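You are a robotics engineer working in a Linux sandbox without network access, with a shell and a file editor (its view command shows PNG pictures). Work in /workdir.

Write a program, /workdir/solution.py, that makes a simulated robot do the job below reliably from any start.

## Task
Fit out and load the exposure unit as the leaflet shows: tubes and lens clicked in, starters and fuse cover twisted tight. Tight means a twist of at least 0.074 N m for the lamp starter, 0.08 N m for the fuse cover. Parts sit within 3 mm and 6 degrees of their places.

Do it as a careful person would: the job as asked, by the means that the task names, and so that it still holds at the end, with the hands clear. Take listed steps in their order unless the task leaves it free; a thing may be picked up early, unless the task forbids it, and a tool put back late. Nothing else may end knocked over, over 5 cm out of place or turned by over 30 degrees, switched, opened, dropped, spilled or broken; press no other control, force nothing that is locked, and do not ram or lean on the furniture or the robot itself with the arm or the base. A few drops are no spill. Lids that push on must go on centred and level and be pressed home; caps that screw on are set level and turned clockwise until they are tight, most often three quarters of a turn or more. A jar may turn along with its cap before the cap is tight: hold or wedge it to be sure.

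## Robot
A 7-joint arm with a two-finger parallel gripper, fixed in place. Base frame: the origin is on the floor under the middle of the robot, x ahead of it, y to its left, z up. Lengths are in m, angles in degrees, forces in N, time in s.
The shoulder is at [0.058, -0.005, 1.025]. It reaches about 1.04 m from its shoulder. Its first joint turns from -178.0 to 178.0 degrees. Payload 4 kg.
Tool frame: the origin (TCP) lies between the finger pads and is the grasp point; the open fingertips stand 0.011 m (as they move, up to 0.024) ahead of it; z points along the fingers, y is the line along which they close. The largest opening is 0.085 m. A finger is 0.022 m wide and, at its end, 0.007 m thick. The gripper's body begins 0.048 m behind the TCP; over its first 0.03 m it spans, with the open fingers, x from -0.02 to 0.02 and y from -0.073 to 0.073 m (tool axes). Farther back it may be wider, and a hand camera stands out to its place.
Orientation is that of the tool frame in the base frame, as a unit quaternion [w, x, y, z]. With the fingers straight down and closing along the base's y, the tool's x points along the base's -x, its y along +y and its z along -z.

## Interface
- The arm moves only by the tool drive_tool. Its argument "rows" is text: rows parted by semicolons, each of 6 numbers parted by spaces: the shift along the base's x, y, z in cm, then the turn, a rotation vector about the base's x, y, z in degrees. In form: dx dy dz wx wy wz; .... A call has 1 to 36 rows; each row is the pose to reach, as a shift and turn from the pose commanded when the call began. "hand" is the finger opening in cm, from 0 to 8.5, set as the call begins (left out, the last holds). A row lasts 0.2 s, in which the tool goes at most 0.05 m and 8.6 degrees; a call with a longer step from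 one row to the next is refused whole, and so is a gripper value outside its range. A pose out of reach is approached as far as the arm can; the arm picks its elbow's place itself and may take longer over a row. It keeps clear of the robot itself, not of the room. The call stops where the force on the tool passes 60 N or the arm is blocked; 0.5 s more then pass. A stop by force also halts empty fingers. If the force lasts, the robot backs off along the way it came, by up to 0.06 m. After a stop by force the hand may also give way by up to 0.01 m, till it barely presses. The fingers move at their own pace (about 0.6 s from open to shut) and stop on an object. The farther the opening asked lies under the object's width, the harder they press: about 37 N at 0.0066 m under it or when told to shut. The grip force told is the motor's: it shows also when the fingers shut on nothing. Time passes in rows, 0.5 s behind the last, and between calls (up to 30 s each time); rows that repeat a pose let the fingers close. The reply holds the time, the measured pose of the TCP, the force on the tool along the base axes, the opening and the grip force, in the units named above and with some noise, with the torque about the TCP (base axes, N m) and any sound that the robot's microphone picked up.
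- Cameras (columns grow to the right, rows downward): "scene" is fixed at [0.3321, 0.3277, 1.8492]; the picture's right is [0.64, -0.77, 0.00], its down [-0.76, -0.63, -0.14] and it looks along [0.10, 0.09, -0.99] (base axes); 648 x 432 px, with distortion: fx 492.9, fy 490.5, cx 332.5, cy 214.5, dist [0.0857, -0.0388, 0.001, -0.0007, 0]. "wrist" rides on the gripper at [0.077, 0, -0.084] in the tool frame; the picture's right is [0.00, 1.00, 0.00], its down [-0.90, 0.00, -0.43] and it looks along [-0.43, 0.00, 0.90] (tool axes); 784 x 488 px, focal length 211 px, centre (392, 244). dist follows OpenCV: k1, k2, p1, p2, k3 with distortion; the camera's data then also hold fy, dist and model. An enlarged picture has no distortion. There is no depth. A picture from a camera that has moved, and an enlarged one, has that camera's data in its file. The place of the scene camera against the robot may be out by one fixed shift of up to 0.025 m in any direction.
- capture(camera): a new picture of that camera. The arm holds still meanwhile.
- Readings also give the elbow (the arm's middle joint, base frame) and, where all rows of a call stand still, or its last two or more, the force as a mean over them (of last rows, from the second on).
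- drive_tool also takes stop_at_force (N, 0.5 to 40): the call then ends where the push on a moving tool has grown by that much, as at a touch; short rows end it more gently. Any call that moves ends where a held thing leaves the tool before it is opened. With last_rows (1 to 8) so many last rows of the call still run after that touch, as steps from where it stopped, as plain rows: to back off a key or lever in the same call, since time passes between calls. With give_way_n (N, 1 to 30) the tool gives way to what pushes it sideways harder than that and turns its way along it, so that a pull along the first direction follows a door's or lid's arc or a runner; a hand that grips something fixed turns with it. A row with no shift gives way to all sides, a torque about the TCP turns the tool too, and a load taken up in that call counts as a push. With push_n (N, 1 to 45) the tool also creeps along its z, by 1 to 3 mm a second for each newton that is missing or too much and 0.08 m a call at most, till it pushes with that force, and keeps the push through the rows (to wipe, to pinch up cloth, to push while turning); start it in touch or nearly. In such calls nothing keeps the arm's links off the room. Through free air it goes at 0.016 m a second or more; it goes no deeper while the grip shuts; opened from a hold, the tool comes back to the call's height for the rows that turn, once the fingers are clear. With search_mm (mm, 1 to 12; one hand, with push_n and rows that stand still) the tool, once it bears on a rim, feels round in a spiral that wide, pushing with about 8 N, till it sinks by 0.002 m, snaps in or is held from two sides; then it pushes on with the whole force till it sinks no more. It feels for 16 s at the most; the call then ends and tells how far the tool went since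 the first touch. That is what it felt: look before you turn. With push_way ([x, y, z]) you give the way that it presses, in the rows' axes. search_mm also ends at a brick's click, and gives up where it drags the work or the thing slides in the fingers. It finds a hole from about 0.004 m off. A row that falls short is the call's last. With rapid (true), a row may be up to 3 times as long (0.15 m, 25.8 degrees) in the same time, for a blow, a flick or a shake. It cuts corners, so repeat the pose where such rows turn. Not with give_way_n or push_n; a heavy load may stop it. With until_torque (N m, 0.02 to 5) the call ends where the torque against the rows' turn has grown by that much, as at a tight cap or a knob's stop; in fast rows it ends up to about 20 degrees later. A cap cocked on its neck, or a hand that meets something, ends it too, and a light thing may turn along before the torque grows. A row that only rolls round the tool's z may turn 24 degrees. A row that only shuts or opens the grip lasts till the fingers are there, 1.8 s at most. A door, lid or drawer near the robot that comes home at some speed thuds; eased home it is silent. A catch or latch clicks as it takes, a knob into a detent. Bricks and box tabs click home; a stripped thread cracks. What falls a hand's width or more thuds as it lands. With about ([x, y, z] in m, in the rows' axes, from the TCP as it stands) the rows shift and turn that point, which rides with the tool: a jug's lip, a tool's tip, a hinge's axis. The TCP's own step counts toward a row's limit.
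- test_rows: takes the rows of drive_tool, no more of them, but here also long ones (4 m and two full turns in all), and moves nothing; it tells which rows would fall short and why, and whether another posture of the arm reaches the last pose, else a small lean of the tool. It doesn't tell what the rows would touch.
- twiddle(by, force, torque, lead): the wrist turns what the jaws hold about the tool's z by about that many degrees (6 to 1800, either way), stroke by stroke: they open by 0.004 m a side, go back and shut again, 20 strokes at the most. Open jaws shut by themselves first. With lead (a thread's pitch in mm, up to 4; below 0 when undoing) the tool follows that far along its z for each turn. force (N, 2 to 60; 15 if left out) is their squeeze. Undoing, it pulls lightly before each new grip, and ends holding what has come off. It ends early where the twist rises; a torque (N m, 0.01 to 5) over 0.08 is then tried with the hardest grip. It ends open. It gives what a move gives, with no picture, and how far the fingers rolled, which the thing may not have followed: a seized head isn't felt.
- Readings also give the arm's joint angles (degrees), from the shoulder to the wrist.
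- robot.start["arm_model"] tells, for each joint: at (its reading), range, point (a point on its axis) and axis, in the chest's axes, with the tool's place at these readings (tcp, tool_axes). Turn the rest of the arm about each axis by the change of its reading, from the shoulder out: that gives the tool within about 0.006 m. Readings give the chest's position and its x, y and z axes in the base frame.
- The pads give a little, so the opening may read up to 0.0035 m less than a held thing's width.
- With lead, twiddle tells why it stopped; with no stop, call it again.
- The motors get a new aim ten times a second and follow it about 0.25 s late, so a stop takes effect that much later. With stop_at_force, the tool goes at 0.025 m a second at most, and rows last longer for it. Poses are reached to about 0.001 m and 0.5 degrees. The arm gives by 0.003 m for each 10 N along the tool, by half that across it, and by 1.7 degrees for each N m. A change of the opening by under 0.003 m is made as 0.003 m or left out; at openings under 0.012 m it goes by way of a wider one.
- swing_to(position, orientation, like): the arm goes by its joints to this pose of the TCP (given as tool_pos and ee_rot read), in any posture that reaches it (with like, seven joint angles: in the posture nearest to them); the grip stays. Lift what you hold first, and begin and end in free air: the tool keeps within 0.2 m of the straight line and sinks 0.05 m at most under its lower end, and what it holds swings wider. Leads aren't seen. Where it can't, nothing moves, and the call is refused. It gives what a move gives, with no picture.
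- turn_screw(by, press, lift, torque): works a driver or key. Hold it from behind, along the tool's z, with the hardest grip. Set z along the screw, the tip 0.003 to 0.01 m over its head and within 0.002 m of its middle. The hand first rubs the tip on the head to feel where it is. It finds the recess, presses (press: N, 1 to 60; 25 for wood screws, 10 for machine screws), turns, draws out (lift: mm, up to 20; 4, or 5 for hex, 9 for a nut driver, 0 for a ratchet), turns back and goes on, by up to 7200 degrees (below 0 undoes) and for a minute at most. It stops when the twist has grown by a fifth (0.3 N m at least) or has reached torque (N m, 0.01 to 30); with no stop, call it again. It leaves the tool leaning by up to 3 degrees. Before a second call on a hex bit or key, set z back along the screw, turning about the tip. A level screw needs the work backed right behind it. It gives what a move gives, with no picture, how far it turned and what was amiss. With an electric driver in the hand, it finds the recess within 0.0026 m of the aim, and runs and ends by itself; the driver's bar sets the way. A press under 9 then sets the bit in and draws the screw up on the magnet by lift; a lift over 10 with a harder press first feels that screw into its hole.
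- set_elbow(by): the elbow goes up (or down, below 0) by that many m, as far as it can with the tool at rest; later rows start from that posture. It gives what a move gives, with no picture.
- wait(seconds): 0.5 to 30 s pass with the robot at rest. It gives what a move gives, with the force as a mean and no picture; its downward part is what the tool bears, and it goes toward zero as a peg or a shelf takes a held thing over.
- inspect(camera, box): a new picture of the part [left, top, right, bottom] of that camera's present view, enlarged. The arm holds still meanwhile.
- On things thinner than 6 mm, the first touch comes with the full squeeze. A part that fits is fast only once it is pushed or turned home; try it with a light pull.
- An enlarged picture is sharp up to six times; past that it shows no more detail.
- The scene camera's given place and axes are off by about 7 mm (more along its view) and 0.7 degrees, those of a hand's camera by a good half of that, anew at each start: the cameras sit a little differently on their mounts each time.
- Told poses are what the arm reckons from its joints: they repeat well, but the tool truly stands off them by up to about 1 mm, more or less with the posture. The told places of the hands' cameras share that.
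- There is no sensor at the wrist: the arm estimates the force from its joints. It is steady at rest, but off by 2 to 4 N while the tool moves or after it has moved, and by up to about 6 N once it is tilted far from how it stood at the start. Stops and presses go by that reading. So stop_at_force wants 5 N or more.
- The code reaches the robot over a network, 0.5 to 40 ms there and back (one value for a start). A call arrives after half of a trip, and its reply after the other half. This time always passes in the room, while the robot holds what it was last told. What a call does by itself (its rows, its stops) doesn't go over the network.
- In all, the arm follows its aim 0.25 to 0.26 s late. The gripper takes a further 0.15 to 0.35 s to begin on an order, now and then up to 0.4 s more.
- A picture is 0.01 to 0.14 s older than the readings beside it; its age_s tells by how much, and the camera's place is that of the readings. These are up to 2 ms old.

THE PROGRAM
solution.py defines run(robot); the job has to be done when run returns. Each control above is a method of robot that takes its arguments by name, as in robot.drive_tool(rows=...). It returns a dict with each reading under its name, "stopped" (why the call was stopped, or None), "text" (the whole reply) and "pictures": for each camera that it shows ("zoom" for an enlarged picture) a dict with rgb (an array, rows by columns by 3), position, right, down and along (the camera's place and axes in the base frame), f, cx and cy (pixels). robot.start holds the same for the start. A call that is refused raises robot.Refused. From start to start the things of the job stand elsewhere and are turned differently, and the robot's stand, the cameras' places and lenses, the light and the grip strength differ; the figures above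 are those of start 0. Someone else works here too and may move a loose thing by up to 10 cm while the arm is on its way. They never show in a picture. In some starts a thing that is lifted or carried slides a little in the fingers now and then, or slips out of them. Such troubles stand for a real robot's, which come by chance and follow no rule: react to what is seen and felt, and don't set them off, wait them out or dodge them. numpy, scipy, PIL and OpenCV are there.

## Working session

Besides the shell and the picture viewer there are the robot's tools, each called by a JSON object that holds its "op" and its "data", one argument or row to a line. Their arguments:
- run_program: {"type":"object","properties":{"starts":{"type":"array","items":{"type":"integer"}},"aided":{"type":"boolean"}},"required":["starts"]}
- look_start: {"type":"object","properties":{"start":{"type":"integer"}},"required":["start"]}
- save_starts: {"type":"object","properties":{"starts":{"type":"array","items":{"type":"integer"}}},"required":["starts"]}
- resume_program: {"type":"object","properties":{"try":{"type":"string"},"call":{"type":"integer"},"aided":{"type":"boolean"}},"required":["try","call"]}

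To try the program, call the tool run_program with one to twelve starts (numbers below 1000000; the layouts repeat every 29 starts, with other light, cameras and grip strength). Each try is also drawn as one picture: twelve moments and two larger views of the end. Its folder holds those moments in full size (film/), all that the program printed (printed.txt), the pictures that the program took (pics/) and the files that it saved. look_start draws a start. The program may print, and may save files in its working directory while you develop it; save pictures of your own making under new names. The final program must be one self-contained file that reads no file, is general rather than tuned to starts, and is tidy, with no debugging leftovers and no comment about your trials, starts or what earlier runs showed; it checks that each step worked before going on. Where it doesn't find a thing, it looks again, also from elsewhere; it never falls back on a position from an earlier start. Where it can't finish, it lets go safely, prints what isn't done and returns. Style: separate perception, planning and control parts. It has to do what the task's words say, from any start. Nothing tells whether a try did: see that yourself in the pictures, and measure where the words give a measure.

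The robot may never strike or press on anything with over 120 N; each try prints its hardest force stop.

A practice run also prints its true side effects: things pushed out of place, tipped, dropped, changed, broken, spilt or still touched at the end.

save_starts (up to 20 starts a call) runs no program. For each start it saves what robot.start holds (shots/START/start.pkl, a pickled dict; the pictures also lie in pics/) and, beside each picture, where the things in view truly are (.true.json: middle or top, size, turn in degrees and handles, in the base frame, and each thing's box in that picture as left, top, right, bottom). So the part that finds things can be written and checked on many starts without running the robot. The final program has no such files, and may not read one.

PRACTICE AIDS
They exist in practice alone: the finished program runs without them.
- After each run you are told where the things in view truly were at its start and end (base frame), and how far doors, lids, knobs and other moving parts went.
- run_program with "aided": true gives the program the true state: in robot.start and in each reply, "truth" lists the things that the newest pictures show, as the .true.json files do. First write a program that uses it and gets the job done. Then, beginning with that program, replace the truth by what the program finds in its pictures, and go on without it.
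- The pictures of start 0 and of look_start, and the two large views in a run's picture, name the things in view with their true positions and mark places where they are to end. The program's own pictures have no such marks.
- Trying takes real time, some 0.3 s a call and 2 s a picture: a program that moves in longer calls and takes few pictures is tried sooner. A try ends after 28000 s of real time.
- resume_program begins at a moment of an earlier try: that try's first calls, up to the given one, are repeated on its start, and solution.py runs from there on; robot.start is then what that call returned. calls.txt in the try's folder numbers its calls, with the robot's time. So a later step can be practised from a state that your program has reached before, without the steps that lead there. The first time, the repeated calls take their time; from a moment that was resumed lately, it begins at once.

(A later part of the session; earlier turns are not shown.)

```bash
cd /workdir; sed -n 460,960p solution.py
```

```text
        self.slopes = [cv2.Sobel(smooth, -1, dx, 1 - dx, scale=1 / 8) / level for dx in (1, 0)]
        self.grain = max(float(np.median(length(self.slopes[0][::4, ::4]))), 0.004)

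    @staticmethod
    def of(picture, mount=np.eye(4), fingers=(), tint=np.zeros(3)):
        rgb, focal, centre = picture['rgb'], picture['f'], (picture['cx'], picture['cy'])
        if 'dist' in picture:
            lens = np.array([[focal, 0, centre[0]], [0, picture.get('fy', focal), centre[1]], [0, 0, 1]])
            plain = np.array([[focal, 0, centre[0]], [0, focal, centre[1]], [0, 0, 1]])
            rgb = cv2.undistort(np.ascontiguousarray(rgb), lens, np.array(picture['dist'], float), None, plain)
        told = frame(picture['right'], picture['down'], picture['along'], np.array(picture['position']) * 1000)
        return View(rgb, focal, centre, told @ mount, fingers, tint)

    def window(self, point, radius, pixel):
        """The neighbourhood of a point, resampled to pixels of the given size."""
        zoom, half = 1 / (pixel * self.scale(point)), int(radius / pixel)
        corner = self.project(point) * zoom - half
        source = cv2.GaussianBlur(self.rgb, (0, 0), max(0.4 / zoom, 0.3))
        rgb = cv2.warpAffine(source, np.c_[np.eye(2) * zoom, -corner], (2 * half + 1,) * 2, borderMode=cv2.BORDER_REPLICATE)
        return View(rgb, self.f * zoom, self.centre * zoom - corner, self.camera, self.fingers, self.tint)

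    def colours(self, points):
        columns, rows = np.clip(np.rint(self.project(points)), 0, np.array(self.rgb.shape[1::-1]) - 1).astype(int).T
        return self.rgb[rows, columns]

    @property
    def eye(self):
        return place(self.camera)

    def project(self, points):
        p = (points - self.eye) @ self.camera[:3, :3]
        return p[..., :2] * (self.f / np.maximum(p[..., 2:], 1)) + self.centre

    def scale(self, points):
        """Pixels per mm at the points."""
        return self.f / np.maximum((points - self.eye) @ self.camera[:3, 2], 1)

    def frames(self, points, border=3):
        pixels = self.project(points)
        return ((pixels > border) & (pixels < np.array(self.rgb.shape[1::-1]) - 1 - border)).all(-1)

    def shows(self, points, blockers=(), border=3):
        """Which of the points (one row each) are in the picture and not covered."""
        seen = self.frames(points, border)
        seen[seen] = ~hidden(self.eye, points[seen], self.fingers + list(blockers))
        return seen


def sample(image, pixels):
    """Image values at a two-dimensional array of pixel positions."""
    return cv2.remap(image, pixels.astype(np.float32), None, cv2.INTER_LINEAR, borderMode=cv2.BORDER_CONSTANT)


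def hues(rgb):
    logs = np.log(rgb + 8)
    return np.stack([logs[..., 0] - logs[..., 1], logs[..., 2] - logs[..., 1], logs.mean(-1)], -1)


def paintedness(rgb, tint):
    """For each paint, how much more a colour looks like it than like the bench."""
    miss = ((hues(rgb) - tint).astype(np.float32)[..., None, :] - PAINTS[:, :3]) / PAINTS[:, 3:]
    likeness = np.exp(-0.5 * (miss * miss).sum(-1))
    backdrop = likeness[..., [BLUE, PLY, BAIZE]]
    rival = backdrop.sum(-1, keepdims=True) + 0.05 + likeness
    rival[..., [BLUE, PLY, BAIZE]] -= backdrop
    return likeness / rival


def tint_of(views, bench):
    """The light's colour and the camera's gain, from the blue of the control panel."""
    points = apply(bench, grid(spaced(112, 200, 4), spaced(-98, 98, 4), [PANEL]))
    colours = np.vstack([view.colours(points)[view.shows(points)] for view in views])
    return np.median(hues(colours), 0) - PAINTS[BLUE, :3]


class Probe:
    """The picture's edges found across a shape's outline, within a reach."""

    def __init__(self, view, shape, pose, reach, blockers=()):
        points, tangents = shape.outline(pose, view.eye)
        seen = view.shows(points, blockers)
        self.view, self.points = view, points[seen]
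        self.count = len(self.points)
        if not self.count:
            return
        pixels = view.project(self.points)
        along = view.project(self.points + tangents[seen]) - pixels
        self.weight, along = np.minimum(length(along) / 8, 1), normed(along)
        across = along[:, ::-1] * [-1, 1]
        scale = view.scale(self.points)
        self.reach = np.clip(reach * np.median(scale), 2.5, 90)
        offsets = np.arange(-np.ceil(self.reach) - 2, np.ceil(self.reach) + 2.5)
        strip = pixels[:, None] + across[:, None] * offsets[:, None]
        gx, gy = (sum(sample(slope, strip + along[:, None] * k) for k in (-2, 0, 2)) / 3 for slope in view.slopes)
        strength = length(gx * across[:, None, :1] + gy * across[:, None, 1:])
        sideways = length(gx * along[:, None, :1] + gy * along[:, None, 1:])[:, 1:-1]
        before, here, after = strength[:, :-2], strength[:, 1:-1], strength[:, 2:]
        is_peak = (here >= before) & (here > after) & (here > 2.5 * view.grain) & (here > 1.8 * sideways)
        self.offsets = offsets[1:-1] + is_peak * 0.5 * (before - after) / np.minimum(before - 2 * here + after, -1e-6)
        self.peaks = is_peak * here / (here + 8 * view.grain)
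        depthward = -((pixels - view.centre) * across).sum(1) / view.f
        self.slope = np.column_stack([across, depthward]) @ view.camera[:3, :3].T * scale[:, None]

    def motion(self, about):
        """Pixels across the outline per mm and degree that the shape moves."""
        return np.hstack([self.slope, np.radians(np.cross(self.points - about, self.slope))])

    def match(self, expected, width):
        """The best edge near each expected offset, and the trust that it deserves."""
        miss = (self.offsets - expected[:, None]) / width
        best = (self.peaks * np.exp(-0.5 * miss ** 2)).argmax(1)
        rows = np.arange(self.count)
        return self.offsets[rows, best], self.peaks[rows, best] / (1 + 2 * miss[rows, best] ** 2) ** 2

    def tally(self, expected, width):
        """For each row of expected offsets, how much of the outline lies near an edge."""
        columns = self.peaks.shape[1]
        nearby = cv2.dilate(self.peaks.astype(np.float32), np.ones((1, 2 * int(width) + 1)))
        nearby = cv2.GaussianBlur(nearby, (0, 1), max(width / 2, 0.5)) * self.weight[:, None].astype(np.float32)
        index = np.clip(np.rint(expected + (columns - 1) / 2), 0, columns - 1).astype(np.int32)
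        return nearby.ravel()[index + np.arange(self.count, dtype=np.int32) * columns].sum(1)


def search(shape, pose, views, steps, grain, blockers=()):
    """The pose, out of small steps from the given one, whose outline best lies on edges. grain: their spacing."""
    reach = length(steps[:, :3]).max() + np.radians(length(steps[:, 3:]).max()) * shape.radius + grain
    score = np.zeros(len(steps))
    for view in views:
        probe = Probe(view, shape, pose, reach, blockers)
        if probe.count:
            expected = steps.astype(np.float32) @ probe.motion(place(pose)).T.astype(np.float32)
            score += probe.tally(expected, 0.5 * grain * np.median(view.scale(probe.points)))
    return stepped(pose, steps[score.argmax()])


def solve(probes, jacobians, stiffness, pull):
    """The parameter step that best lays the outlines on edges; the prior is stiffness @ step = pull."""
    step = np.zeros(stiffness.shape[1])
    for share in np.geomspace(1, 0.25, 10):
        A, b = stiffness.T @ stiffness, stiffness.T @ pull
        for probe, J in zip(probes, jacobians):
            offsets, trust = probe.match(J @ step, max(probe.reach * share, 1))
            weighted = J.T * (trust * probe.weight)
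            A, b = A + weighted @ J, b + weighted @ offsets
        step = np.linalg.solve(A, b)
    return step


def refine(shape, pose, views, spread, reach, blockers=(), pivot=None):
    """Fits a shape's pose to the edges in the views. spread: how far off it may be along and about the pivot's axes."""
    pivot, lever = shift(place(pose)) if pivot is None else pivot, np.eye(6)
    lever[:3, 3:] = np.radians(np.cross(np.eye(3), place(pivot) - place(pose))).T
    stiffness = np.kron(np.eye(2), pivot[:3, :3].T) @ lever / np.array(spread)[:, None]
    start = pose
    for each in (reach, reach / 2, min(reach / 4, 0.8)):
        probes = [p for p in (Probe(view, shape, pose, each, blockers) for view in views) if p.count]
        pose = stepped(pose, solve(probes, [p.motion(place(pose)) for p in probes], stiffness,
                                   stiffness @ step_between(pose, start)))
    return pose


def support(shape, pose, views, blockers=()):
    """The share of a shape's outline that lies on edges, and how many pixels of outline are seen."""
    found = total = 0
    for view in views:
        probe = Probe(view, shape, pose, 0.5, blockers)
        if probe.count:
            found += (probe.weight * np.minimum(2 * probe.match(np.zeros(probe.count), probe.reach)[1], 1)).sum()
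            total += probe.weight.sum()
    return found / max(total, 1e-6), total * 8


def locate_unit(bench, views, reach, blockers=()):
    """The bench's pose as the views have it, up to a reach from the given one."""
    for span, grain in ((reach, max(reach / 6, 1)), (2, 0.7)):
        across = spaced(-span, span, grain)
        steps = grid(across, across, across[::2], [0], [0], across[::2] / 4)
        bench = search(UNIT, bench, views, steps, grain, blockers)
    spread = 0.7 if len(views) == 1 else 0.01
    return refine(UNIT, bench, views, (3, 3, 3, spread, spread, 1), 1.5, blockers)


def track_unit(bench, views, blockers):
    """The unit's pose after it may have been nudged along the board."""
    fits = []
    for span in (0, 6, 25):
        across = spaced(-span, span, max(span / 8, 1))
        start = search(UNIT, bench, views, grid(across, across, [0], [0], [0], across / 3), max(span / 8, 1), blockers)
        found = refine(UNIT, start, views, (2, 2, 0.01, 0.001, 0.001, 0.7), 2 + span / 10, blockers)
        fits.append((support(UNIT, found, views, blockers)[0] - span / 500, found))
    return max(fits, key=lambda fit: fit[0])[1]


def adjust(bench, views, sightings):
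    """Fits the bench's pose and the wrist camera's mount to each view's own sighting. Returns both."""
    spread = np.r_[20, 20, 20, 0.01, 0.01, 5, 6, 6, 6, 1, 1, 1, np.tile([0.25] * 3 + [0.03] * 3, len(views))]
    probes = [Probe(view, UNIT, seen, 0.5) for view, seen in zip(views, sightings)]
    matches = [probe.match(np.zeros(probe.count), 1.5) for probe in probes]
    mount = np.eye(4)
    for _ in range(3):
        A, b = np.diag(spread ** -2), np.zeros(len(spread))
        b[6:12] = step_between(mount, np.eye(4)) / spread[6:12] ** 2
        for k, (view, seen, probe, (offsets, trust)) in enumerate(zip(views, sightings, probes, matches)):
            J = np.zeros((probe.count, len(spread)))
            J[:, :6] = probe.motion(place(seen))
            J[:, 6:12] = J[:, 12 + 6 * k:18 + 6 * k] = -probe.motion(view.eye) @ np.kron(np.eye(2), view.camera[:3, :3])
            expected = view.camera @ inverse(view.camera @ mount) @ bench
            weighted = J.T * (trust * probe.weight)
            A, b = A + weighted @ J, b + weighted @ (offsets - J[:, :6] @ step_between(seen, expected))
        step = np.linalg.solve(A, b)
        bench, mount = stepped(bench, step[:6]), stepped(mount, step[6:12])
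    return bench, mount


def calibration(bench, views):
    """The bench's exact pose and the error of the wrist camera's mount, from views all round the unit."""
    sightings = [locate_unit(bench, [view], 12) for view in views]
    for _ in range(2):
        supports = np.array([support(UNIT, seen, [view])[0] for seen, view in zip(sightings, views)])
        good = np.flatnonzero(supports > 0.8 * np.median(supports))
        bench, mount = adjust(bench, [views[k] for k in good], [sightings[k] for k in good])
        sightings = [locate_unit(view.camera @ inverse(view.camera @ mount) @ bench, [view], 2) for view in views]
    return bench, mount


def resemblance(shape, pose, views, blockers=()):
    """From 0 to 1, how well the views show the shape at this pose, by its edges and its paints."""
    painted, area = np.zeros(len(PAINTS)), np.zeros(len(PAINTS))
    for view in views:
        points, areas, paints = shape.skin(pose, view.eye)
        seen = view.shows(points, blockers)
        if seen.any():
            likeness = paintedness(view.colours(points[seen]), view.tint)[np.arange(seen.sum()), paints[seen]]
            painted += np.bincount(paints[seen], likeness * areas[seen], len(PAINTS))
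            area += np.bincount(paints[seen], areas[seen], len(PAINTS))
    if area.sum() < 60:
        return 0.0
    weight = np.sqrt(area) * np.where(np.arange(len(PAINTS)) == METAL, 0.3, 1)
    paint = weight @ (painted / np.maximum(area, 1e-6)) / weight.sum()
    return support(shape, pose, views, blockers)[0] * min(0.25 + paint * 1.25, 1)


def spill(kind, pose, views):
    """How much the surroundings of a supposed part have its paints too, as they do on a cloth or a label."""
    solids, likenesses = moved(kind.shape.solids, pose), [np.zeros(1)]
    halo = np.vstack([solid.grown(4).shell(kind.shape.radius / 4) for solid in solids])
    for view in views:
        beside = view.frames(halo) & ~hidden(view.eye, 2 * halo - view.eye, [solid.grown(1.5) for solid in solids])
        likenesses.append(paintedness(view.colours(halo[beside]), view.tint)[:, kind.keys].max(1))
    return np.concatenate(likenesses).mean()


def paint_map(kind, points, views, fixtures, known, beyond):
    """For each point, how much of the kind's key paints shows there, leaving out known things up to so far beyond it."""
    total, count = np.zeros(len(points)), np.zeros(len(points))
    for view in views:
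        seen = np.flatnonzero(view.frames(points))
        likeness = paintedness(view.colours(points[seen]), view.tint)[:, kind.keys].sum(1)
        clear, painted = np.ones(len(seen), bool), points[seen[likeness > 0.1]]
        clear[likeness > 0.1] = (view.shows(painted, fixtures)
                                 & ~hidden(view.eye, painted + beyond * normed(painted - view.eye), known))
        total[seen] += likeness * clear
        count[seen] += clear
    return total / np.maximum(count, 1)


def seeds(kind, bench, views, fixtures, others, region, anywhere):
    """Bench points near which the kind's key paints show, the likeliest first."""
    cell = 2 if kind.shape.radius < 25 else 4
    size = int((2 if kind.square else 1.4) * kind.radius / cell) | 1
    margin = kind.radius * (1 if kind.square else 4)
    xs, ys = (np.arange(low - margin, high + margin, cell) for low, high in region)
    floor = grid(xs, ys, [0.0])
    floor[:, 2] = ground(floor)
    points, scores = floor + Z * np.array(kind.levels)[:, None, None], []
    known = [solid.grown(2) for thing in others for solid in thing.solids]
    for layer in points:
        score = paint_map(kind, apply(bench, layer), views, fixtures, known, 0 if anywhere else 60)
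        score = cv2.blur(np.float32(score * ((floor[:, 2] <= 0) | anywhere)).reshape(len(xs), -1), (size, size))
        score = (cv2.blur(score, (size // 5 | 1,) * 2) if kind.square
                 else cv2.morphologyEx(score, cv2.MORPH_TOPHAT, np.ones((4 * size + 1,) * 2)))
        scores.append(score.ravel() * inside(region, floor))
    points, scores = points.reshape(-1, 3), np.ravel(scores)
    for _ in range(2 * kind.count + 10 + 15 * anywhere):
        best = scores.argmax()
        if scores[best] < 0.1:
            return
        yield points[best]
        scores[length(points[:, :2] - points[best, :2]) < max(kind.radius * 1.5, 14, kind.half * 0.5)] = 0


def evidence(window):
    """Per pixel: the likeness to each paint, then the edge strength in eight directions."""
    gx, gy = window.slopes
    edges = [length(gx * np.cos(a) + gy * np.sin(a)) for a in np.arange(8, dtype=np.float32) * np.pi / 8]
    edges = [np.maximum(a - b, 0) / (a + 0.06) for a, b in zip(edges, edges[4:] + edges[:4])]
    return np.dstack([paintedness(window.rgb, window.tint), cv2.dilate(np.dstack(edges), np.ones((2, 2)))])


def guesses(kind, bench, seed, views, blockers, askew, count=3):
    """The resting poses at a bench point that best fit the views."""
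    pixel = float(np.clip(kind.shape.radius / 30, 0.6, 2))
    span = 66 if kind is TUBE else 14 + 0.4 * kind.radius
    offsets = grid(*[spaced(-span, span, min(2.5 * pixel, 3))] * 2, [0.0])
    centre = apply(bench, seed)
    windows = [view.window(centre, kind.shape.radius + 1.2 * span + 12, pixel) for view in views]
    maps, ranked = [evidence(window) for window in windows], []
    for turn in resting_turns(kind, askew):
        near = offsets if kind.square else offsets[kind.shape.solids[0].distance(offsets @ turn[:3, :3]) < 9]
        spots, body = near + seed * [1, 1, 0], apply(turn, kind.shape.patches[:40, :3]) * [0.8, 0.8, 1]
        lowest = apply(turn, kind.shape.edges[:, :3])[:, 2].min()
        spots[:, 2] = (ground(spots[:, None] + body) - body[:, 2]).max(1) + body[:, 2].min() - lowest + kind.perch
        pose, score, weight = bench @ shift(seed) @ turn, np.zeros(len(spots)), 1e-6
        for view, window, layers in zip(views, windows, maps):
            outline, tangents = kind.shape.outline(pose, view.eye)
            skin, areas, paints = kind.shape.skin(pose, view.eye)
            along = window.project(outline + tangents) - window.project(outline)
            directions = np.rint(np.arctan2(along[:, 1], along[:, 0]) * 8 / np.pi + 4).astype(int) % 8
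            a, b = evenly(length(along), 60), evenly(areas / np.sqrt(np.bincount(paints, areas)[paints]), 60)
            points, layer = np.vstack([outline[a], skin[b]]), np.r_[directions[a] + len(PAINTS), paints[b]]
            seen = view.shows(points, blockers)
            moves = window.project(apply(bench, spots)) - window.project(centre)
            strides = np.array([1, len(layers)]) * layers.shape[2]
            index = np.rint(window.project(points[seen])).astype(int) @ strides + layer[seen]
            score += layers.take(index + (np.rint(moves).astype(int) @ strides)[:, None], mode='clip').sum(1)
            weight += 0.7 * seen.sum() + 0.3 * len(seen)
        ranked.append((score.max() / weight, bench @ shift(spots[score.argmax()]) @ turn))
    ranked.sort(key=lambda entry: -entry[0])
    return [pose for score, pose in ranked[:count] if score > max(0.88 * ranked[0][0], 0.25)]


def evenly(weights, count):
    """Indices of so many samples, spread by weight."""
    return np.searchsorted(np.cumsum(weights), (np.arange(count) + 0.5) / count * weights.sum())


def settle(kind, bench, pose):
    """The pose exactly level and on the ground, if the part is about so; else None."""
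    axis = pose[:3, 2]
    ideal = np.sign(axis[2]) * Z if abs(axis[2]) > 0.7 else normed(axis * [1, 1, 0])
    local = inverse(bench) @ aligning(axis, ideal, place(pose)) @ pose
    rise = ground(place(local)) + (kind.half + kind.perch if abs(axis[2]) > 0.7 else kind.radius - 0.2) - local[2, 3]
    if angle(axis, ideal) < 120 / kind.shape.radius and abs(rise) < 2.5:
        return bench @ shift(rise * Z) @ local
    return None


def pin_down(kind, bench, pose, views, blockers, spread=4.0):
    """Fits a part from a rough pose. Returns the pose and its resemblance."""
    twist = np.degrees(spread / kind.shape.radius)
    pose = refine(kind.shape, pose, views, [spread] * 3 + [twist] * 3, spread, blockers)
    rivals = {COVER: [spin(Z * a) for a in (0, 15)], TUBE: [shift(Z * a) for a in (0, -4, 4, -12, 12)]}.get(kind)
    if rivals:
        pose = max((refine(kind.shape, pose @ T, views, (2, 2, 2, 5, 5, 10), 1.5, blockers) for T in rivals),
                   key=lambda each: resemblance(kind.shape, each, views, blockers))
    score, level = resemblance(kind.shape, pose, views, blockers), settle(kind, bench, pose)
    if level is not None:
        level = refine(kind.shape, level, views, (2, 2, 0.05, 0.03, 0.03, twist), 1.2, blockers)
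        level_score = resemblance(kind.shape, level, views, blockers)
        if level_score > score - 0.04:
            return level, level_score
    return pose, score


def agreement(shape, pose, view, blockers):
    """How well one view bears out a part that is expected there; its paints count for less than in a search."""
    return (resemblance(shape, pose, [view], blockers) + support(shape, pose, [view], blockers)[0]) / 2


def follow_up(kind, pose, view, blockers):
    """Fits a part that may have crept a little along the ground. Returns the pose and a score."""
    found = refine(kind.shape, pose, [view], (3, 3, 0.2, 0.3, 0.3, 1), 3, blockers)
    sight = normed(place(pose) - view.eye)
    vague = (place(found) - place(pose)) @ sight * (abs(sight[2]) < 0.4)
    return shift(-vague * sight) @ found, agreement(kind.shape, found, view, blockers)


def in_hand(kind, pose, tool, view, blockers):
    """Fits a part between the fingers, where it may sag, slide down, swing or be squashed. Returns its pose and a score."""
    twist, pads = min(np.degrees(2 / kind.shape.radius), 3), tool @ shift(15 * Z)
    sags = spaced(-5, 5, 0.5) if kind in (GLASS, SCREEN) else [0]
    down = normed(np.cross(tool[:3, 1], np.cross(tool[:3, 1], Z)))
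    slides = [down * far + np.cross(tool[:3, 1], down) * off for far, off in grid(*[spaced(-15, 15, 1.5)] * 2)
              if far >= 0 and abs(off) <= 3 + 0.7 * far * (not kind.square)]

    def fit(shape, swing=None):
        has_slid, start = swing is not None, spin(tool[:3, 1] * (swing or 0), place(pads)) @ pose
        steps = [step_between(start, spin(tool[:3, 0] * sag, place(pads)) @ start) for sag in sags]
        steps = np.array([step + np.r_[slide, 0, 0, 0] for step in steps for slide in (slides if has_slid else [0 * Z])])
        play = 2 if has_slid else 0.1 if kind.square else 1
        sway = twist if kind in (TUBE, GLASS, SCREEN) else 0.02 if kind is PAD else 1 if has_slid else 0.4
        found = refine(shape, search(shape, start, [view], steps, 1.5, blockers), [view],
                       (play, min(play, 0.7), play, sway / 2, 2 * sway, twist), 2.5, blockers, pads)
        return agreement(shape, found, view, blockers) - (0.1 if kind.square else 0.06) * has_slid, found, shape

    closing = tool[:3, 1] @ pose[:3, :3]
    shapes = [kind.shape.squeezed(closing, factor) for factor in spaced(0.74, 1, 0.02)] if kind is PAD else [kind.shape]
    fits = sorted(map(fit, shapes), key=lambda each: -each[0])
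    shapes = [shape for _, _, shape in fits[:3]]
    for swing in np.array([0, 1, -1, 2, -2, 3, -3, 4, -4]) * 3 * twist:
        if max(each[0] for each in fits) < SURE + 0.04:
            fits += [fit(shape, swing) for shape in shapes]
    score, found, _ = max(fits, key=lambda each: each[0])
    sight = normed(place(pose) - view.eye)
    vague = np.clip((place(found) - place(pose)) @ sight, -1.5, 1.5) * (not kind.square)
    return shift(-vague * sight) @ found, score


def seat_seen(seat, world, views):
    """The pose of a seat as the views have it: on the unit or, for a weight, on the pad's pin."""
    if seat.kind is RING:
        pad = next(thing for thing in world.things if thing.kind is PAD)
        pose = refine(PAD.shape, pad.pose, views, (1, 1, 0.05, 0.05, 0.05, 1), 2.5, world.parts(pad))
        return shift((place(pose) - place(world.bench)) * [1, 1, 0]) @ world.bench @ seat.pose
    if seat.kind.square:
        return world.bench @ seat.pose
    return refine(UNIT, world.bench, views, (1, 1, 0.02, 0.01, 0.01, 0.1), 1.5, world.parts()) @ seat.pose


def outline_of(kind, pose, margin):
    """Points that a picture must take in to show a part and a margin round it."""
    return np.vstack([solid.grown(margin).shell(25) for solid in moved(kind.shape.solids, pose)])


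def best_views(views, point, blockers, count=3):
    seeing = [view for view in views if view.shows(point[None], blockers, 6)[0]]
    return sorted(seeing, key=lambda view: -view.scale(point) * normed(view.eye - point)[2] ** 2)[:count]


def detect(kind, wanted, bench, views, fixtures, others, region, anywhere=False):
    """Up to so many parts of a kind in a region of the bench; with anywhere, also on the unit and on other things."""
    found, blockers = [], fixtures + [solid for thing in others for solid in thing.solids]
    for seed in seeds(kind, bench, views, fixtures, others, region, anywhere):
        point = apply(bench, seed)
        near = best_views(views, point, blockers)
        if not near or any(gap(point[None], thing.solids) < 6 for thing in found if thing.score > SURE):
            continue
        fits = [pin_down(kind, bench, pose, near, blockers) for pose in guesses(kind, bench, seed, near, blockers, anywhere)]
        if fits:
            pose, score = max(fits, key=lambda fit: fit[1])
            found = distinct(found + [Thing(kind, pose, score * (1 - spill(kind, pose, near) ** 1.5))], others)
        if sum(thing.score > SURE for thing in found) >= wanted:
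            break
    return found[:wanted]


def distinct(candidates, others):
    """The convincing candidates that don't take the room of a better one or of another thing."""
    kept = []
    for thing in sorted(candidates, key=lambda each: -each.score):
        core = np.vstack([solid.grown(-3).shell(8) for solid in thing.solids])
        if thing.score > LIKELY and gap(core, [s for other in kept + others for s in other.solids]) > 0:
            kept.append(thing)
    return kept


def rough_bench(views, centre, span, headings, cell):
    """The bench pose, level with a point and round it, at which a blue case best lies on a yellow board."""
    half = int(530 / cell)
    pattern = grid(*[np.arange(-half, half + 1) * cell] * 2, [0.0])
    axis = np.arange(-int(span / cell) - half, int(span / cell) + half + 1) * cell
    layers, ranked = [], []
    for level in (PANEL, 0):
        points = centre + grid(axis, axis, [level])
        total, count = np.zeros(len(points)), np.zeros(len(points))
        for view in views:
            seen = view.frames(points)
            red, blue, _ = (hues(view.colours(points[seen])) - np.median(hues(view.rgb[::8, ::8]), (0, 1))).T
            total[seen] += np.clip(blue - red, -0.25, 0.25)
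            count[seen] += 1
        layers.append((total / np.maximum(count, 1)).reshape(len(axis), -1).astype(np.float32))
    for turn in headings:
        surface = ground(apply(spin(-Z * turn), pattern)).reshape(2 * half + 1, -1)
        case, board = (np.float32(surface == level) for level in (PANEL, 0))
        score = (cv2.matchTemplate(layers[0], case / case.sum(), cv2.TM_CCORR)
                 - cv2.matchTemplate(layers[1], board / board.sum(), cv2.TM_CCORR))
        at = axis[half + np.array(np.unravel_index(score.argmax(), score.shape))]
        ranked.append((score.max(), shift(centre + np.r_[at, 0]) @ spin(Z * turn)))
    return max(ranked, key=lambda entry: entry[0])[1]


def sight_bench(bench, views):
    """The bench's pose from wide wrist views, some cm and degrees from the given one, and how well it fits."""
    headings = heading(bench[:3, 0]) + np.arange(-8, 9, 1.5)
    fits = [locate_unit(rough_bench(views, place(bench) + Z * rise, 120, headings, 5), views, 12) for rise in range(-48, 49, 16)]
    supports = [support(UNIT, fit, views)[0] for fit in fits]
    return fits[np.argmax(supports)], max(supports)


# =====================================================================================
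# Planning
# =====================================================================================

SHOULDER = np.array([60.0, 0, 1025])
UPPER_ARM, FOREARM, WRIST = 420.8, 314.3, 309.5
DOWN = spin(X * 180)
STAND_OFF, HOVER = 45, 14
TWIST_STEP = 15


class Seat:
```

```bash
cd /workdir; sed -n 960,1480p solution.py
```

```text
class Seat:
    """Where a part belongs in the bench frame.

    depth: how far the part goes in. stroke: the last of that way, which takes a press or a twist.
    torque, turn: the twist that locks it. slack: the last of the way, which it may drop.
    play: how far off its middle it may be seen.
    """

    def __init__(self, kind, at, depth, stroke=0.0, torque=0.0, turn=0, slack=0, play=2.8):
        self.kind, self.pose = kind, shift(at) @ spin(Y * 90 * (kind is TUBE))
        self.depth, self.stroke, self.torque, self.turn, self.slack, self.play = depth, stroke, torque, turn, slack, play
        self.clicks, self.pitch = stroke > 0 and not turn, stroke * 360 / max(turn, 1)
        self.is_stacked = kind.square or kind is RING

    def miss(self, bench, pose):
        """How far a part is from the seat; under 1 it is in it."""
        step = step_between(pose, nearest_likeness(self.kind, bench @ self.pose, pose))
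        lean = np.clip(np.degrees(2.8 / self.kind.shape.radius), 1.3, 5.5)
        return max(length(step[:2]) / self.play, abs(step[2]) / 3.5, length(step[3:]) / lean)

    def holds(self, bench, pose):
        """Whether a part rests in the seat, though it may not be pressed or turned home."""
        return self.miss(bench, pose) < 1 + self.stroke / 3.5


SEATS = [*(Seat(TUBE, (0, y, 26.5), 18, stroke=1) for y in CLIP_ROWS),
         *(Seat(STARTER, (*at, 65), 8.5, stroke=1, torque=0.074, turn=90) for at in SOCKETS),
         Seat(FUSE, (*POST, 67), 24.5, slack=5), Seat(LENS, (*STUB, 58), 9, stroke=2),
         Seat(COVER, (*POST, 78), 23, stroke=4, torque=0.08, turn=720),
         Seat(GLASS, (0, 0, 56.5), 7), Seat(SCREEN, (0, 0, 64.2), 14, play=2.1), Seat(PAD, (0, 0, 91.2), 23, play=2.1),
         Seat(RING, (0, 0, 90), 46.5, play=3.5), Seat(RING, (0, 0, 106), 30.5, play=3.5)]


class World:
    """What is known of the bench and the things on it."""

    def __init__(self, bench):
        self.bench, self.things, self.forgotten, self.doubted, self.failed_picks = bench, [], [], [], []

    @property
    def fixtures(self):
        return moved(UNIT.solids + BOARD.solids[:2], self.bench)

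    @property
    def canopy(self):
        """The room that any loose part may take, wherever it has been moved to."""
        return Solid.box((-700, 800), (-300, 200), (-20, 72)).moved(self.bench)

    def shift_bench(self, bench):
        """Takes a new pose for the unit, and the fitted parts along with it."""
        for thing in self.things:
            if thing.seat:
                thing.pose = bench @ inverse(self.bench) @ thing.pose
        self.bench = bench

    def local(self, point):
        return apply(inverse(self.bench), point)

    def loose(self, kind=None):
        return [thing for thing in self.things if not thing.seat and kind in (None, thing.kind)]

    def empty_seats(self):
        return [seat for seat in SEATS if not any(thing.seat is seat for thing in self.things)]

    def stack(self):
        """The parts that have been laid on the unit, from the bottom up."""
        return [thing for seat in SEATS for thing in self.things if thing.seat is seat and seat.is_stacked]

    def load_on(self, tray):
        """The uppermost of the loose parts that lie on a tray, or None."""
        def underside(thing):
            return thing.pose[2, 3] - thing.kind.half

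        loads = [other for other in self.loose() if tray.kind.square and underside(other) > underside(tray)
                 and length((place(other.pose) - place(tray.pose))[:2]) < tray.kind.radius - 10]
        return max(loads, key=underside, default=None)

    def missing(self, kind):
        return kind.count - sum(thing.kind is kind for thing in self.things)

    def forget(self, thing, doubted=False):
        self.things.remove(thing)
        self.forgotten.append(thing)
        self.doubted += [thing] * doubted

    def phantoms(self, kind):
        """What was twice taken for such a part and was none at a close look."""
        doubted = [thing for thing in self.doubted if thing.kind is kind]
        return [a for a in doubted if sum(length(place(a.pose) - place(b.pose)) < 12 for b in doubted) > 1]

    def reluctance(self, tools):
        """For each tool pose, how often a pick from about there has ended in a setback."""
        return sum((length(tools[..., :3, 3] - place(failed)) < 8) & ((tools * failed)[..., :3, :3].sum((-1, -2)) > 2.85)
                   for failed in self.failed_picks)

    def others(self, thing):
        return [other for other in self.things if other is not thing]

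    def parts(self, without=None):
        return [solid for thing in self.others(without) for solid in thing.solids]

    def blockers(self, without=None):
        return self.fixtures + self.parts(without)

    def uprights(self, without=None):
        """All that stands up from the board and the table."""
        return self.parts(without) + moved(UNIT.solids + BOARD.solids[1:] + KEEP_OUT, self.bench)

    def obstacles(self, without=None):
        return self.uprights(without) + moved([BOARD.solids[0], TABLE_TOP], self.bench)

    def supposing(self, things):
        """The same bench with other things on it."""
        world = World(self.bench)
        world.things = things
        return world


def posture(tools):
    """The distance from shoulder to wrist and the seven joint angles, with the elbow up."""
    x, z = tools[..., :3, 0], tools[..., :3, 2]
    way = tools[..., :3, 3] - z * WRIST - SHOULDER
    span, along, side = length(way), normed(way), normed(np.cross(Z, way))
    bend = np.arccos(np.clip((span ** 2 + FOREARM ** 2 - UPPER_ARM ** 2) / (2 * span * FOREARM), -1, 1))[..., None]
    forearm = along * np.cos(bend) - np.cross(along, side) * np.sin(bend)
    upper_arm, hinge = normed(way - forearm * FOREARM), normed(np.cross(forearm, z))
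    joints = [np.arctan2(way[..., 1], way[..., 0]), np.arctan2(dot(upper_arm, np.cross(side, Z)), upper_arm[..., 2]),
              0 * span, np.arccos(np.clip(dot(upper_arm, forearm), -1, 1)),
              -np.arctan2(dot(z, side), dot(z, np.cross(side, forearm))), np.arccos(np.clip(dot(z, forearm), -1, 1)),
              np.arctan2(dot(x, hinge), dot(x, np.cross(z, hinge)))]
    return span, np.degrees(np.stack(joints, -1))


def tool_at(joints):
    """The tool's pose at seven joint angles."""
    tool = shift(SHOULDER) @ spin(Z * joints[0])
    for bend, roll, reach in zip(joints[1::2], joints[2::2], (UPPER_ARM, FOREARM, WRIST)):
        tool = tool @ spin(Y * bend) @ spin(-Z * roll) @ shift(Z * reach)
    return tool @ spin(Z * 180)


def way_to_plain_posture(joints):
    """Joint angles, in short hops, that lead to the elbow up and the tool hanging down; none has the wrist straight."""
    plain = np.r_[heading(place(tool_at(joints)) - SHOULDER), 10, 0, 85, 0, 85, 0]
    hops = np.linspace(joints, plain, int(np.abs(plain - joints).max() / 30) + 2)[1:]
    return hops[np.abs(hops[:, 5]) > 10]


def ramp(value, easy, limit):
    """A cost that is 0 up to the easy value, 1 at the limit and endless beyond it."""
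    share = np.maximum((value - easy) / (limit - easy), 0)
    return np.where(share > 1, np.inf, share ** 2)


def strain(tools):
    span, joints = posture(tools)
    swivel, bend, roll = np.abs(np.moveaxis(joints[..., 4:], -1, 0))
    return (ramp(span, 680, 727) + ramp(span, 350, 285) + ramp(swivel, 45, 100) + ramp(bend, 35, 15)
            + ramp(bend, 92, 110) + ramp(roll, 100, 150))


def tilt(tools):
    return np.degrees(np.arccos(np.clip(-tools[..., 2, 2], -1, 1)))


def hand_cloud(opening, closed=None):
    """Points on the hand; with the finger tips also where they stand when closed to the second opening."""
    sections = [(opening, back) for back in (0, 3, 7, 13, 20, 28, 38, 49, 62, 78)] + [(closed or opening, 0)]
    points = []
    for width, back in sections:
        wide, thick = np.interp(back, [38, 49], [11, 19.5]), np.interp(back, [0, 7, 49, 78], [7, 12, 31, 31 + (85 - width) / 5])
        level = finger_lead(width) + 11 - back
        points.append(Solid.box((-wide, wide), (width / 2, width / 2 + thick), (level, level)).shell(6 + back / 12))
    points = np.vstack(points)
    return np.vstack([points, points * [1, -1, 1], BODY_CLOUD])


BODY_CLOUD = np.vstack([solid.shell(40 if solid.is_round else 18) for solid in HAND_BODY])


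def clearances(cloud, tools, solids, enough=10.0):
    """For each tool pose and solid, the room between them; the hand's body counts as a little bigger than it is."""
    points = (cloud @ tools[:, :3, :3].transpose(0, 2, 1) + tools[:, None, :3, 3]).reshape(-1, 3)
    allowance = np.clip(-0.06 * cloud[:, 2], 0, 6)
    room = np.full((len(tools), len(solids)), enough)
    extents = [np.abs(solid.pose[:3, :3]) @ solid.half + enough + 6 for solid in solids]
    for k, (solid, extent) in enumerate(zip(solids, extents)):
        near = np.flatnonzero(points[:, 2] < solid.pose[2, 3] + extent[2])
        for axis in (0, 1):
            near = near[np.abs(points[near, axis] - solid.pose[axis, 3]) < extent[axis]]
        np.minimum.at(room[:, k], near // len(cloud), solid.distance(points[near]) - allowance[near % len(cloud)])
    return room


def awkwardness(cloud, tools, obstacles, steepest):
    """The cost of working at each of the tool poses: for lean, reach and nearness to things."""
    cost = 1.5 * ramp(tilt(tools), 0, steepest) + strain(tools)
    cost += np.maximum(strain(shift(40 * Z) @ tools), strain(tools @ shift(-STAND_OFF * Z)))
    flat, tools = cost.reshape(-1), tools.reshape(-1, 4, 4)
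    for points in (cloud[cloud[:, 2] > cloud[:, 2].max() - 2], cloud):
        open_ones = np.flatnonzero(np.isfinite(flat))
        for batch in np.array_split(open_ones, len(open_ones) * len(points) // 200000 + 1):
            room = clearances(points, tools[batch], obstacles)
            flat[batch] += np.where(room.min(1) < 0.8, np.inf, (points is cloud) * (2 / np.maximum(room, 0.8) - 0.2).sum(1))
    return cost


class Grips:
    """The ways to hold a kind of part: tool poses in the part's frame, with their costs.

    face: the points (x, z) that the pads may bear on. noses: how far down the part the pads may reach.
    bites: how far they may reach past the part's axis.
    """

    def __init__(self, width, face, noses, slants, bites=(), sides=(np.eye(4),), balance=None):
        self.width, tip = width, finger_lead(width) + 11
        face, tools, holds, offsets = np.insert(face, 1, 0, axis=1), [], [], []
        for slant in slants:
            sine, cosine = np.sin(np.radians(slant)), np.cos(np.radians(slant))
            for nose in noses:
                for bite in [11 * cosine + 5 * sine] + list(bites) * (slant >= 25):
                    tool = shift(11 * cosine - bite, 0, nose + 11 * sine) @ spin(Y * slant) @ DOWN @ shift(-tip * Z)
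                    for side in sides:
                        flipped = side[2, 2] < 0
                        x, _, z = apply(inverse(tool), face * (-1 if flipped else 1)).T
                        bearing = np.clip(np.min([11 - np.abs(x), tip - z, z - tip + 37], 0) / 2.5, 0, 1)
                        for roll in (0, 180):
                            tools.append(side @ tool @ spin(Z * roll))
                            holds.append(bearing.sum())
                            off_middle = 0 if balance is None else bearing @ face[:, balance] / max(bearing.sum(), 1)
                            offsets.append(side[2, 3] / 3 + off_middle + 14 * side[0, 0] * side[1, 0])
        holds = np.array(holds) / min(max(holds), 16 * len(set(face[:, 0])))
        costs = 2.5 * ramp(holds, 1, 0.2) + (np.array(offsets) / 6) ** 2
        self.tools, self.costs = np.array(tools)[np.isfinite(costs)], costs[np.isfinite(costs)]


def axis_line(low, high):
    return grid([0.0], np.arange(low, high + 0.5))


def bar_face(low, high):
    return grid(np.arange(-20, 21, 2.0), np.arange(low, high + 0.5))


ANY_SLANT, EITHER_END = [0, 8, 16, 24, 31, 38, 45, 52, 60, 75, 90], [np.eye(4), spin(Y * 180)]
GRIPS = {
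    TUBE: Grips(15.8, axis_line(-50, 50), [-11], [90, 80, 70, 60], [6.3, 8.5], balance=2,
                sides=[shift(Z * along) for along in (0, -24, 24)]),
    STARTER: Grips(21.2, axis_line(-15, 15), [-11, -5, -1, 4], ANY_SLANT, [6, 8.5], EITHER_END),
    FUSE: Grips(10.2, axis_line(-18, 18), [-11, -4, 2, 5, 8], ANY_SLANT, [3.4, 4.1]),
    LENS: Grips(21, axis_line(-10, 2), [-14, -8, -6.5, -4.5], ANY_SLANT, [6, 8.5], EITHER_END),
    COVER: Grips(27, axis_line(-14, 13), [-11, -6, -1], ANY_SLANT, [8.5, 11], EITHER_END),
    RING: Grips(52, axis_line(-8, 8), [-6, -4], ANY_SLANT[:-2]),
    PAD: Grips(14, axis_line(-6, 34), [4, 12], ANY_SLANT[:6], sides=[spin(Z * a) for a in range(0, 90, 15)]),
    GLASS: Grips(14, bar_face(-4, 8), [-3.5, -0.5], ANY_SLANT[:5], balance=0,
                 sides=[spin(Z * a) @ shift(90 * Y) @ spin(Z * b) for a in range(0, 360, 90) for b in (0, 180)]),
    SCREEN: Grips(18, bar_face(-9, 13), [-8, -2, 2.5], ANY_SLANT[:6], balance=0,
                  sides=[shift(71 * Y) @ spin(Z * b) for b in (0, 180)])}


def likenesses(kind, pose):
    """The poses in which a part looks and fits the same, in anticlockwise order about its axis."""
    if not kind.square:
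        axis = pose[:3, 2]
        side = normed(np.cross(Z, axis)) if abs(axis[2]) < 0.999 else pose[:3, 1]
        pose = frame(np.cross(side, axis), side, axis, place(pose))
    step = 360 if kind is GLASS else 90 if kind.square else 7.5 if kind is TUBE else TWIST_STEP
    return np.array([pose @ end @ spin(Z * a) for end in EITHER_END[:1 + (kind in REVERSIBLE)]
                     for a in np.arange(0, 360, step)])


def nearest_likeness(kind, pose, present):
    """The likeness of a pose that takes the least turn from the present one."""
    if kind.square:
        return min(likenesses(kind, pose), key=lambda each: length(step_between(present, each)[3:]))
    axis = pose[:3, 2] * (np.sign(pose[:3, 2] @ present[:3, 2]) if kind in REVERSIBLE else 1)
    return shift(place(pose) - place(present)) @ aligning(present[:3, 2], axis, place(present)) @ present


class Move:
    """One pick and place. start and goal are poses of the part, grip is the tool's pose in the part's frame."""

    def __init__(self, thing, start, grip, goal, seat, cost):
        self.thing, self.start, self.grip, self.goal, self.seat, self.cost = thing, start, grip, goal, seat, cost


class Planner:
    """Finds the next move for one thing; for one that is in the hand, with the grip that it has."""

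    def __init__(self, world, thing, grip=None):
        self.world, self.thing, self.kind, self.at_least = world, thing, thing.kind, 0
        self.obstacles, grips = world.obstacles(thing), GRIPS[thing.kind]
        self.cloud = hand_cloud(grips.width + 8, grips.width)
        if grip is not None:
            self.grips, self.costs, self.starts = grip[None], np.zeros(1), thing.pose[None]
            return
        starts = likenesses(self.kind, thing.pose)
        tools = starts @ grips.tools[:, None]
        costs = awkwardness(self.cloud, tools, self.obstacles, 62) + grips.costs[:, None] + 1.5 * world.reluctance(tools)
        usable = np.isfinite(costs.min(1))
        self.grips, self.costs, self.starts = grips.tools[usable], costs.min(1)[usable], starts[costs.argmin(1)[usable]]

    def move_to(self, pose, seat=None):
        """The cheapest move to a pose, or None."""
        goals = likenesses(self.kind, pose)
        twisted = seat is not None and seat.torque > 0
        tools = shift(Z * (seat.slack if seat else 0)) @ goals @ self.grips[:, None]
        costs = awkwardness(self.cloud, tools, self.obstacles, 33 if twisted else 62)
        if twisted:
            ahead = np.maximum.accumulate([np.roll(costs, k, 1) for k in range(9)])
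            costs = np.minimum(ahead[8], ahead[3] + 1.5)
        costs = costs + self.costs[:, None]
        if not np.isfinite(costs).any():
            return None
        grip, goal = np.unravel_index(costs.argmin(), costs.shape)
        return Move(self.thing, self.starts[grip], self.grips[grip], goals[goal], seat, costs.min())

    def free_spots(self, count):
        """Roomy places on the board, within easy reach and not far from the thing."""
        size, world = self.kind.shape.radius, self.world
        spots = apply(world.bench, grid(*(spaced(low + size + 20, high - size - 20, 12) for low, high in (BOARD_X, BOARD_Y)), [0]))
        room = gap(spots[:, None] + Z * 14, world.uprights(self.thing)) - size
        cost = (2 * ramp(room, 70, 10) + length(spots - place(self.thing.pose)) / 300
                + ramp(np.abs(length((spots - SHOULDER)[:, :2]) - 560), 60, 200))
        cost[length(spots - place(self.thing.pose)) < self.at_least] = np.inf
        for _ in range(count):
            best = cost.argmin()
            if np.isfinite(cost[best]):
                yield spots[best]
            cost[length(spots - spots[best]) < 55] = np.inf

    def standing(self):
        """Moves that stand the thing upright on a free spot."""
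        if self.kind is not TUBE:
            for spot in self.free_spots(4):
                yield self.move_to(shift(spot + Z * self.kind.half - place(self.world.bench)) @ self.world.bench)

    def lying(self):
        """Moves that lay the thing on a free spot, with its top where a leaning hand can get at it."""
        reaching = spin(Y * -45) @ DOWN @ np.array([shift(-20 * Z) @ spin(Z * roll) for roll in (0, 180)])
        for spot in self.free_spots(0 if self.kind.square else 3):
            outward, along = heading(spot - SHOULDER), heading(self.world.bench[:3, 0])
            for turn in [along] if self.kind is TUBE else outward + np.array([115, 150, 210, 245]):
                pose = shift(spot + Z * self.kind.radius) @ spin(Z * turn) @ spin(Y * 90)
                move = self.move_to(pose)
                if move:
                    move.cost += min(awkwardness(self.cloud, pose @ reaching, self.world.uprights(self.thing), 62).min(), 6)
                    yield move

    def toward(self, seat):
        """The move into the seat or else, where that is awkward, one to where the thing can be gripped better."""
        upright = self.kind is TUBE or (abs if self.kind in REVERSIBLE else float)(self.thing.pose[2, 2]) > 0.85
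        direct = self.move_to(self.world.bench @ seat.pose, seat)
        if direct and (upright or direct.cost < 6):
            return direct
        staged = cheapest(self.standing())
        if staged:
            staged.cost += 3
        return cheapest([direct, staged]) or cheapest(self.lying())

    def aside(self, at_least=0):
        """A move to a free spot that is at least so far away."""
        self.at_least = at_least
        return cheapest(self.standing()) or cheapest(self.lying())

    def hindrance(self, seat):
        """A loose neighbour that can be moved and alone keeps the thing from being taken, or None."""
        world, centre = self.world, place(self.thing.pose)
        for other in sorted(world.loose(), key=lambda other: gap(centre[None], other.solids))[:4]:
            if other is not self.thing and Planner(world.supposing(world.others(other)), self.thing).toward(seat):
                if Planner(world, other).aside(90):
                    return other
        return None

    def way_out(self, seat):
        """The shortest level roll that takes a lying thing to where it can be gripped, or None."""
        world, pose = self.world, self.thing.pose
        shell = np.vstack([solid.grown(-1.5).shell(5) for solid in self.thing.solids])
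        ways = [side * normed(np.cross(Z, pose[:3, 2])) for side in (1, -1) if abs(pose[2, 2]) < 0.15]
        for distance in (7, 11, 16, 22, 30):
            ways = [way for way in ways if gap(shell + way * distance, self.obstacles) > 0
                    and gap(apply(shift(way * (distance + 8) - Z * self.kind.radius) @ pose, [[0, 0, 0]]), self.obstacles) < 2]
            for way in ways:
                rolled = Thing(self.kind, shift(way * distance) @ pose)
                if Planner(world.supposing(world.others(self.thing) + [rolled]), rolled).toward(seat):
                    return way * (distance + 2)
        return None

    def fingering(self, spot, ways, stroke):
        """The best pose for the shut finger tips to bear on a spot, leaning about one of the ways, and to move on; or None."""
        tools = np.array([shift(spot) @ leaning(way * lean, heading(way * side))
                          @ shift(0, -6 * np.sign(lean) * side, -finger_lead(0) - 11)
                          for way in ways for lean in range(-40, 41, 10) for side in (1, -1)])
        costs = sum(awkwardness(hand_cloud(0), shift(stroke * share) @ tools, self.obstacles, 62) for share in (0, 1))
        return tools[costs.argmin()] if np.isfinite(costs.min()) else None

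    def rolling(self, roll):
        """Where the shut fingers bear on top of the lying thing and how they then move, to roll it that way; or None."""
        way, top = normed(roll), place(self.thing.pose) + Z * self.kind.radius
        for behind in (7, 3, 0, -3):
            stroke = way * 2 * min(length(roll), behind + 7)
            tool = self.fingering(top - way * behind, [way], stroke)
            if tool is not None:
                return tool, stroke
        return None

    def pressing(self):
        """Where the shut fingers bear on top of the thing to press it down, or None."""
        top = place(self.thing.pose) + Z * (self.kind.radius if self.kind is TUBE else self.kind.half)
        return self.fingering(top, [(self.world.bench @ spin(Z * a))[:3, 0] for a in range(0, 180, 30)], -2 * Z)


def cheapest(moves):
    return min(filter(None, moves), key=lambda move: move.cost, default=None)


def widest_opening(tool, width, obstacles):
    """The finger opening for a grip: wide, as far as there is room."""
    for opening in np.minimum(width + np.array([24, 18, 13]), 85):
        if clearances(hand_cloud(opening), (tool @ shift(-2 * Z))[None], obstacles).min() > 2.5:
            return opening
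    return width + 9


def twist_range(tool, axis_point, width, obstacles):
    """How far the hand can turn clockwise, and anticlockwise, about an upright axis."""
    cloud, angles = hand_cloud(width + 8, width), np.arange(5, 305, 5)
    limits = []
    for way in (-1, 1):
        tools = np.array([spin(Z * way * a, axis_point) @ tool for a in angles])
        free = np.isfinite(strain(tools)) & (clearances(cloud, tools, obstacles).min(1) > 0.5)
        limits.append(5 * np.argmin(np.r_[free, False]))
    return limits


def twist(tool, axis_point, degrees, pitch):
    """Poses that turn the tool clockwise about an upright axis, going down with a thread's pitch."""
    angles = np.linspace(0, degrees, int(abs(degrees) / 7.5) + 2)[1:]
    return [shift(-Z * pitch * a / 360) @ spin(-Z * a, axis_point) @ tool for a in angles]


def twisted_by(start, end, most):
    """The clockwise turn about the upright between two poses, known to be from about 0 to most."""
    turn = end[:3, :3] @ start[:3, :3].T
    return most / 2 + wrapped(-heading(turn[:, 0]) - most / 2)


def leaning(lean, facing):
    """The tool pointing down with the camera toward a heading, then leant by a rotation vector."""
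    return spin(lean) @ spin(Z * facing) @ DOWN


def attitude(tool, last_joint):
    """The lean and the heading of a tool pose; the heading counts whole turns as the last joint does."""
    lean = normed(np.cross(-Z, tool[:3, 2])) * tilt(tool)
    near = heading(place(tool) - tool[:3, 2] * WRIST - SHOULDER) + last_joint
    return lean, near + wrapped(heading((spin(-lean) @ tool)[:3, 0]) - near)


def eased(tool):
    """The tool leant about its TCP until the wrist is neither too far from the shoulder nor too near."""
    for _ in range(40):
        span = posture(tool)[0]
        if 280 <= span <= 728:
            break
        tool = spin(normed(np.cross(place(tool) - SHOULDER, Z)) * np.sign(span - 500), place(tool)) @ tool
    return tool


def straight(start, goal, pace, swing=8.0):
    """Poses along the straight way, at most so many mm and degrees apart."""
    step = step_between(start, goal)
    count = int(max(length(step[:3]) / pace, length(step[3:]) / swing)) + 1
    return [stepped(start, step * k / count) for k in range(1, count + 1)]


def route(start, last_joint, goal, cloud, obstacles, pace):
    """Poses that lead up, across at the lowest safe height, and down."""
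    ends = np.array([np.r_[place(tool), *lean, facing] for tool, (lean, facing) in
                     ((start, attitude(start, last_joint)), (goal, attitude(goal, posture(goal)[1][6])))])
    way = ends[1] - ends[0]
    count = int(max(length(way[:3]) / pace, (length(way[3:6]) + abs(way[6])) / 7.5)) + 1
    line = [shift(row[:3]) @ leaning(row[3:6], row[6]) for row in np.linspace(*ends, count + 1)]
    for level in ends[:, 2].min() + np.arange(0, 400, 12):
        across = [eased(shift(Z * max(level - tool[2, 3], 0)) @ tool) for tool in line]
        dense = [pose for a, b in zip(across, across[1:]) for pose in straight(a, b, 14, 4)]
        if clearances(cloud, np.array(across[:1] + dense), obstacles, 11.0).min() > 10:
            break
    poses = straight(start, across[0], 20)
    poses += poses[-1:] + [pose for a, b in zip(across, across[1:]) for pose in straight(a, b, 45)]
    return poses + poses[-1:] + straight(across[-1], goal, 14)


def viewpoint(target, eye, mount, present, obstacles, cloud, facing=None):
    """A tool pose that brings the wrist camera near the given eye point, with the target well in view."""
    outward = heading(target - SHOULDER)
    leans = [lean for lean in grid(*[np.arange(-48, 49, 12)] * 2, [0]) if length(lean) < 62]
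    facings = outward + np.arange(-135, 136, 22.5) if facing is None else facing + np.arange(-45, 46, 15)
    turns = np.array([spin(lean) for lean in leans])[:, None] @ np.array([leaning(0 * Z, f) for f in facings])
    inward = -spin(Z * outward)[:3, 0]
    offsets = np.array([inward * a + Z * b for a in (0, 30, 60, 100, 150, 220, -40, -90) for b in (0, 35, 70)])
    tools = np.repeat(turns[None], len(offsets), 0)
    tools[..., :3, 3] = (eye + offsets)[:, None, None] - turns[..., :3, :3] @ place(mount)
    ray = np.einsum('o...ij,oi->o...j', tools[..., :3, :3], normed(target - eye - offsets))
    cost = (strain(tools) + 0.5 * ramp(tilt(tools), 0, 62) + (length(offsets) / 40)[:, None, None]
            + ramp(np.abs(ray[..., 0]), 0, 0.2) + ramp(np.abs(ray[..., 1]), 0, 0.6) + ramp(ray[..., 2], 0.7, 0.6))
    if facing is None:
        cost += 0.6 * (1 - tools[..., :3, 0] @ present[:3, 0])
    else:
        cost += ((facings - facing) / 20) ** 2
    tools = tools.reshape(-1, 4, 4)[np.argsort(cost, None)[:min(np.isfinite(cost).sum(), 600)]]
    for batch in np.array_split(tools, 20):
        clear = batch[clearances(cloud, batch, obstacles, 16.0).min(1) > 15]
        if len(clear):
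            return clear[0]
    return None


# =====================================================================================
# Control
# =====================================================================================
```

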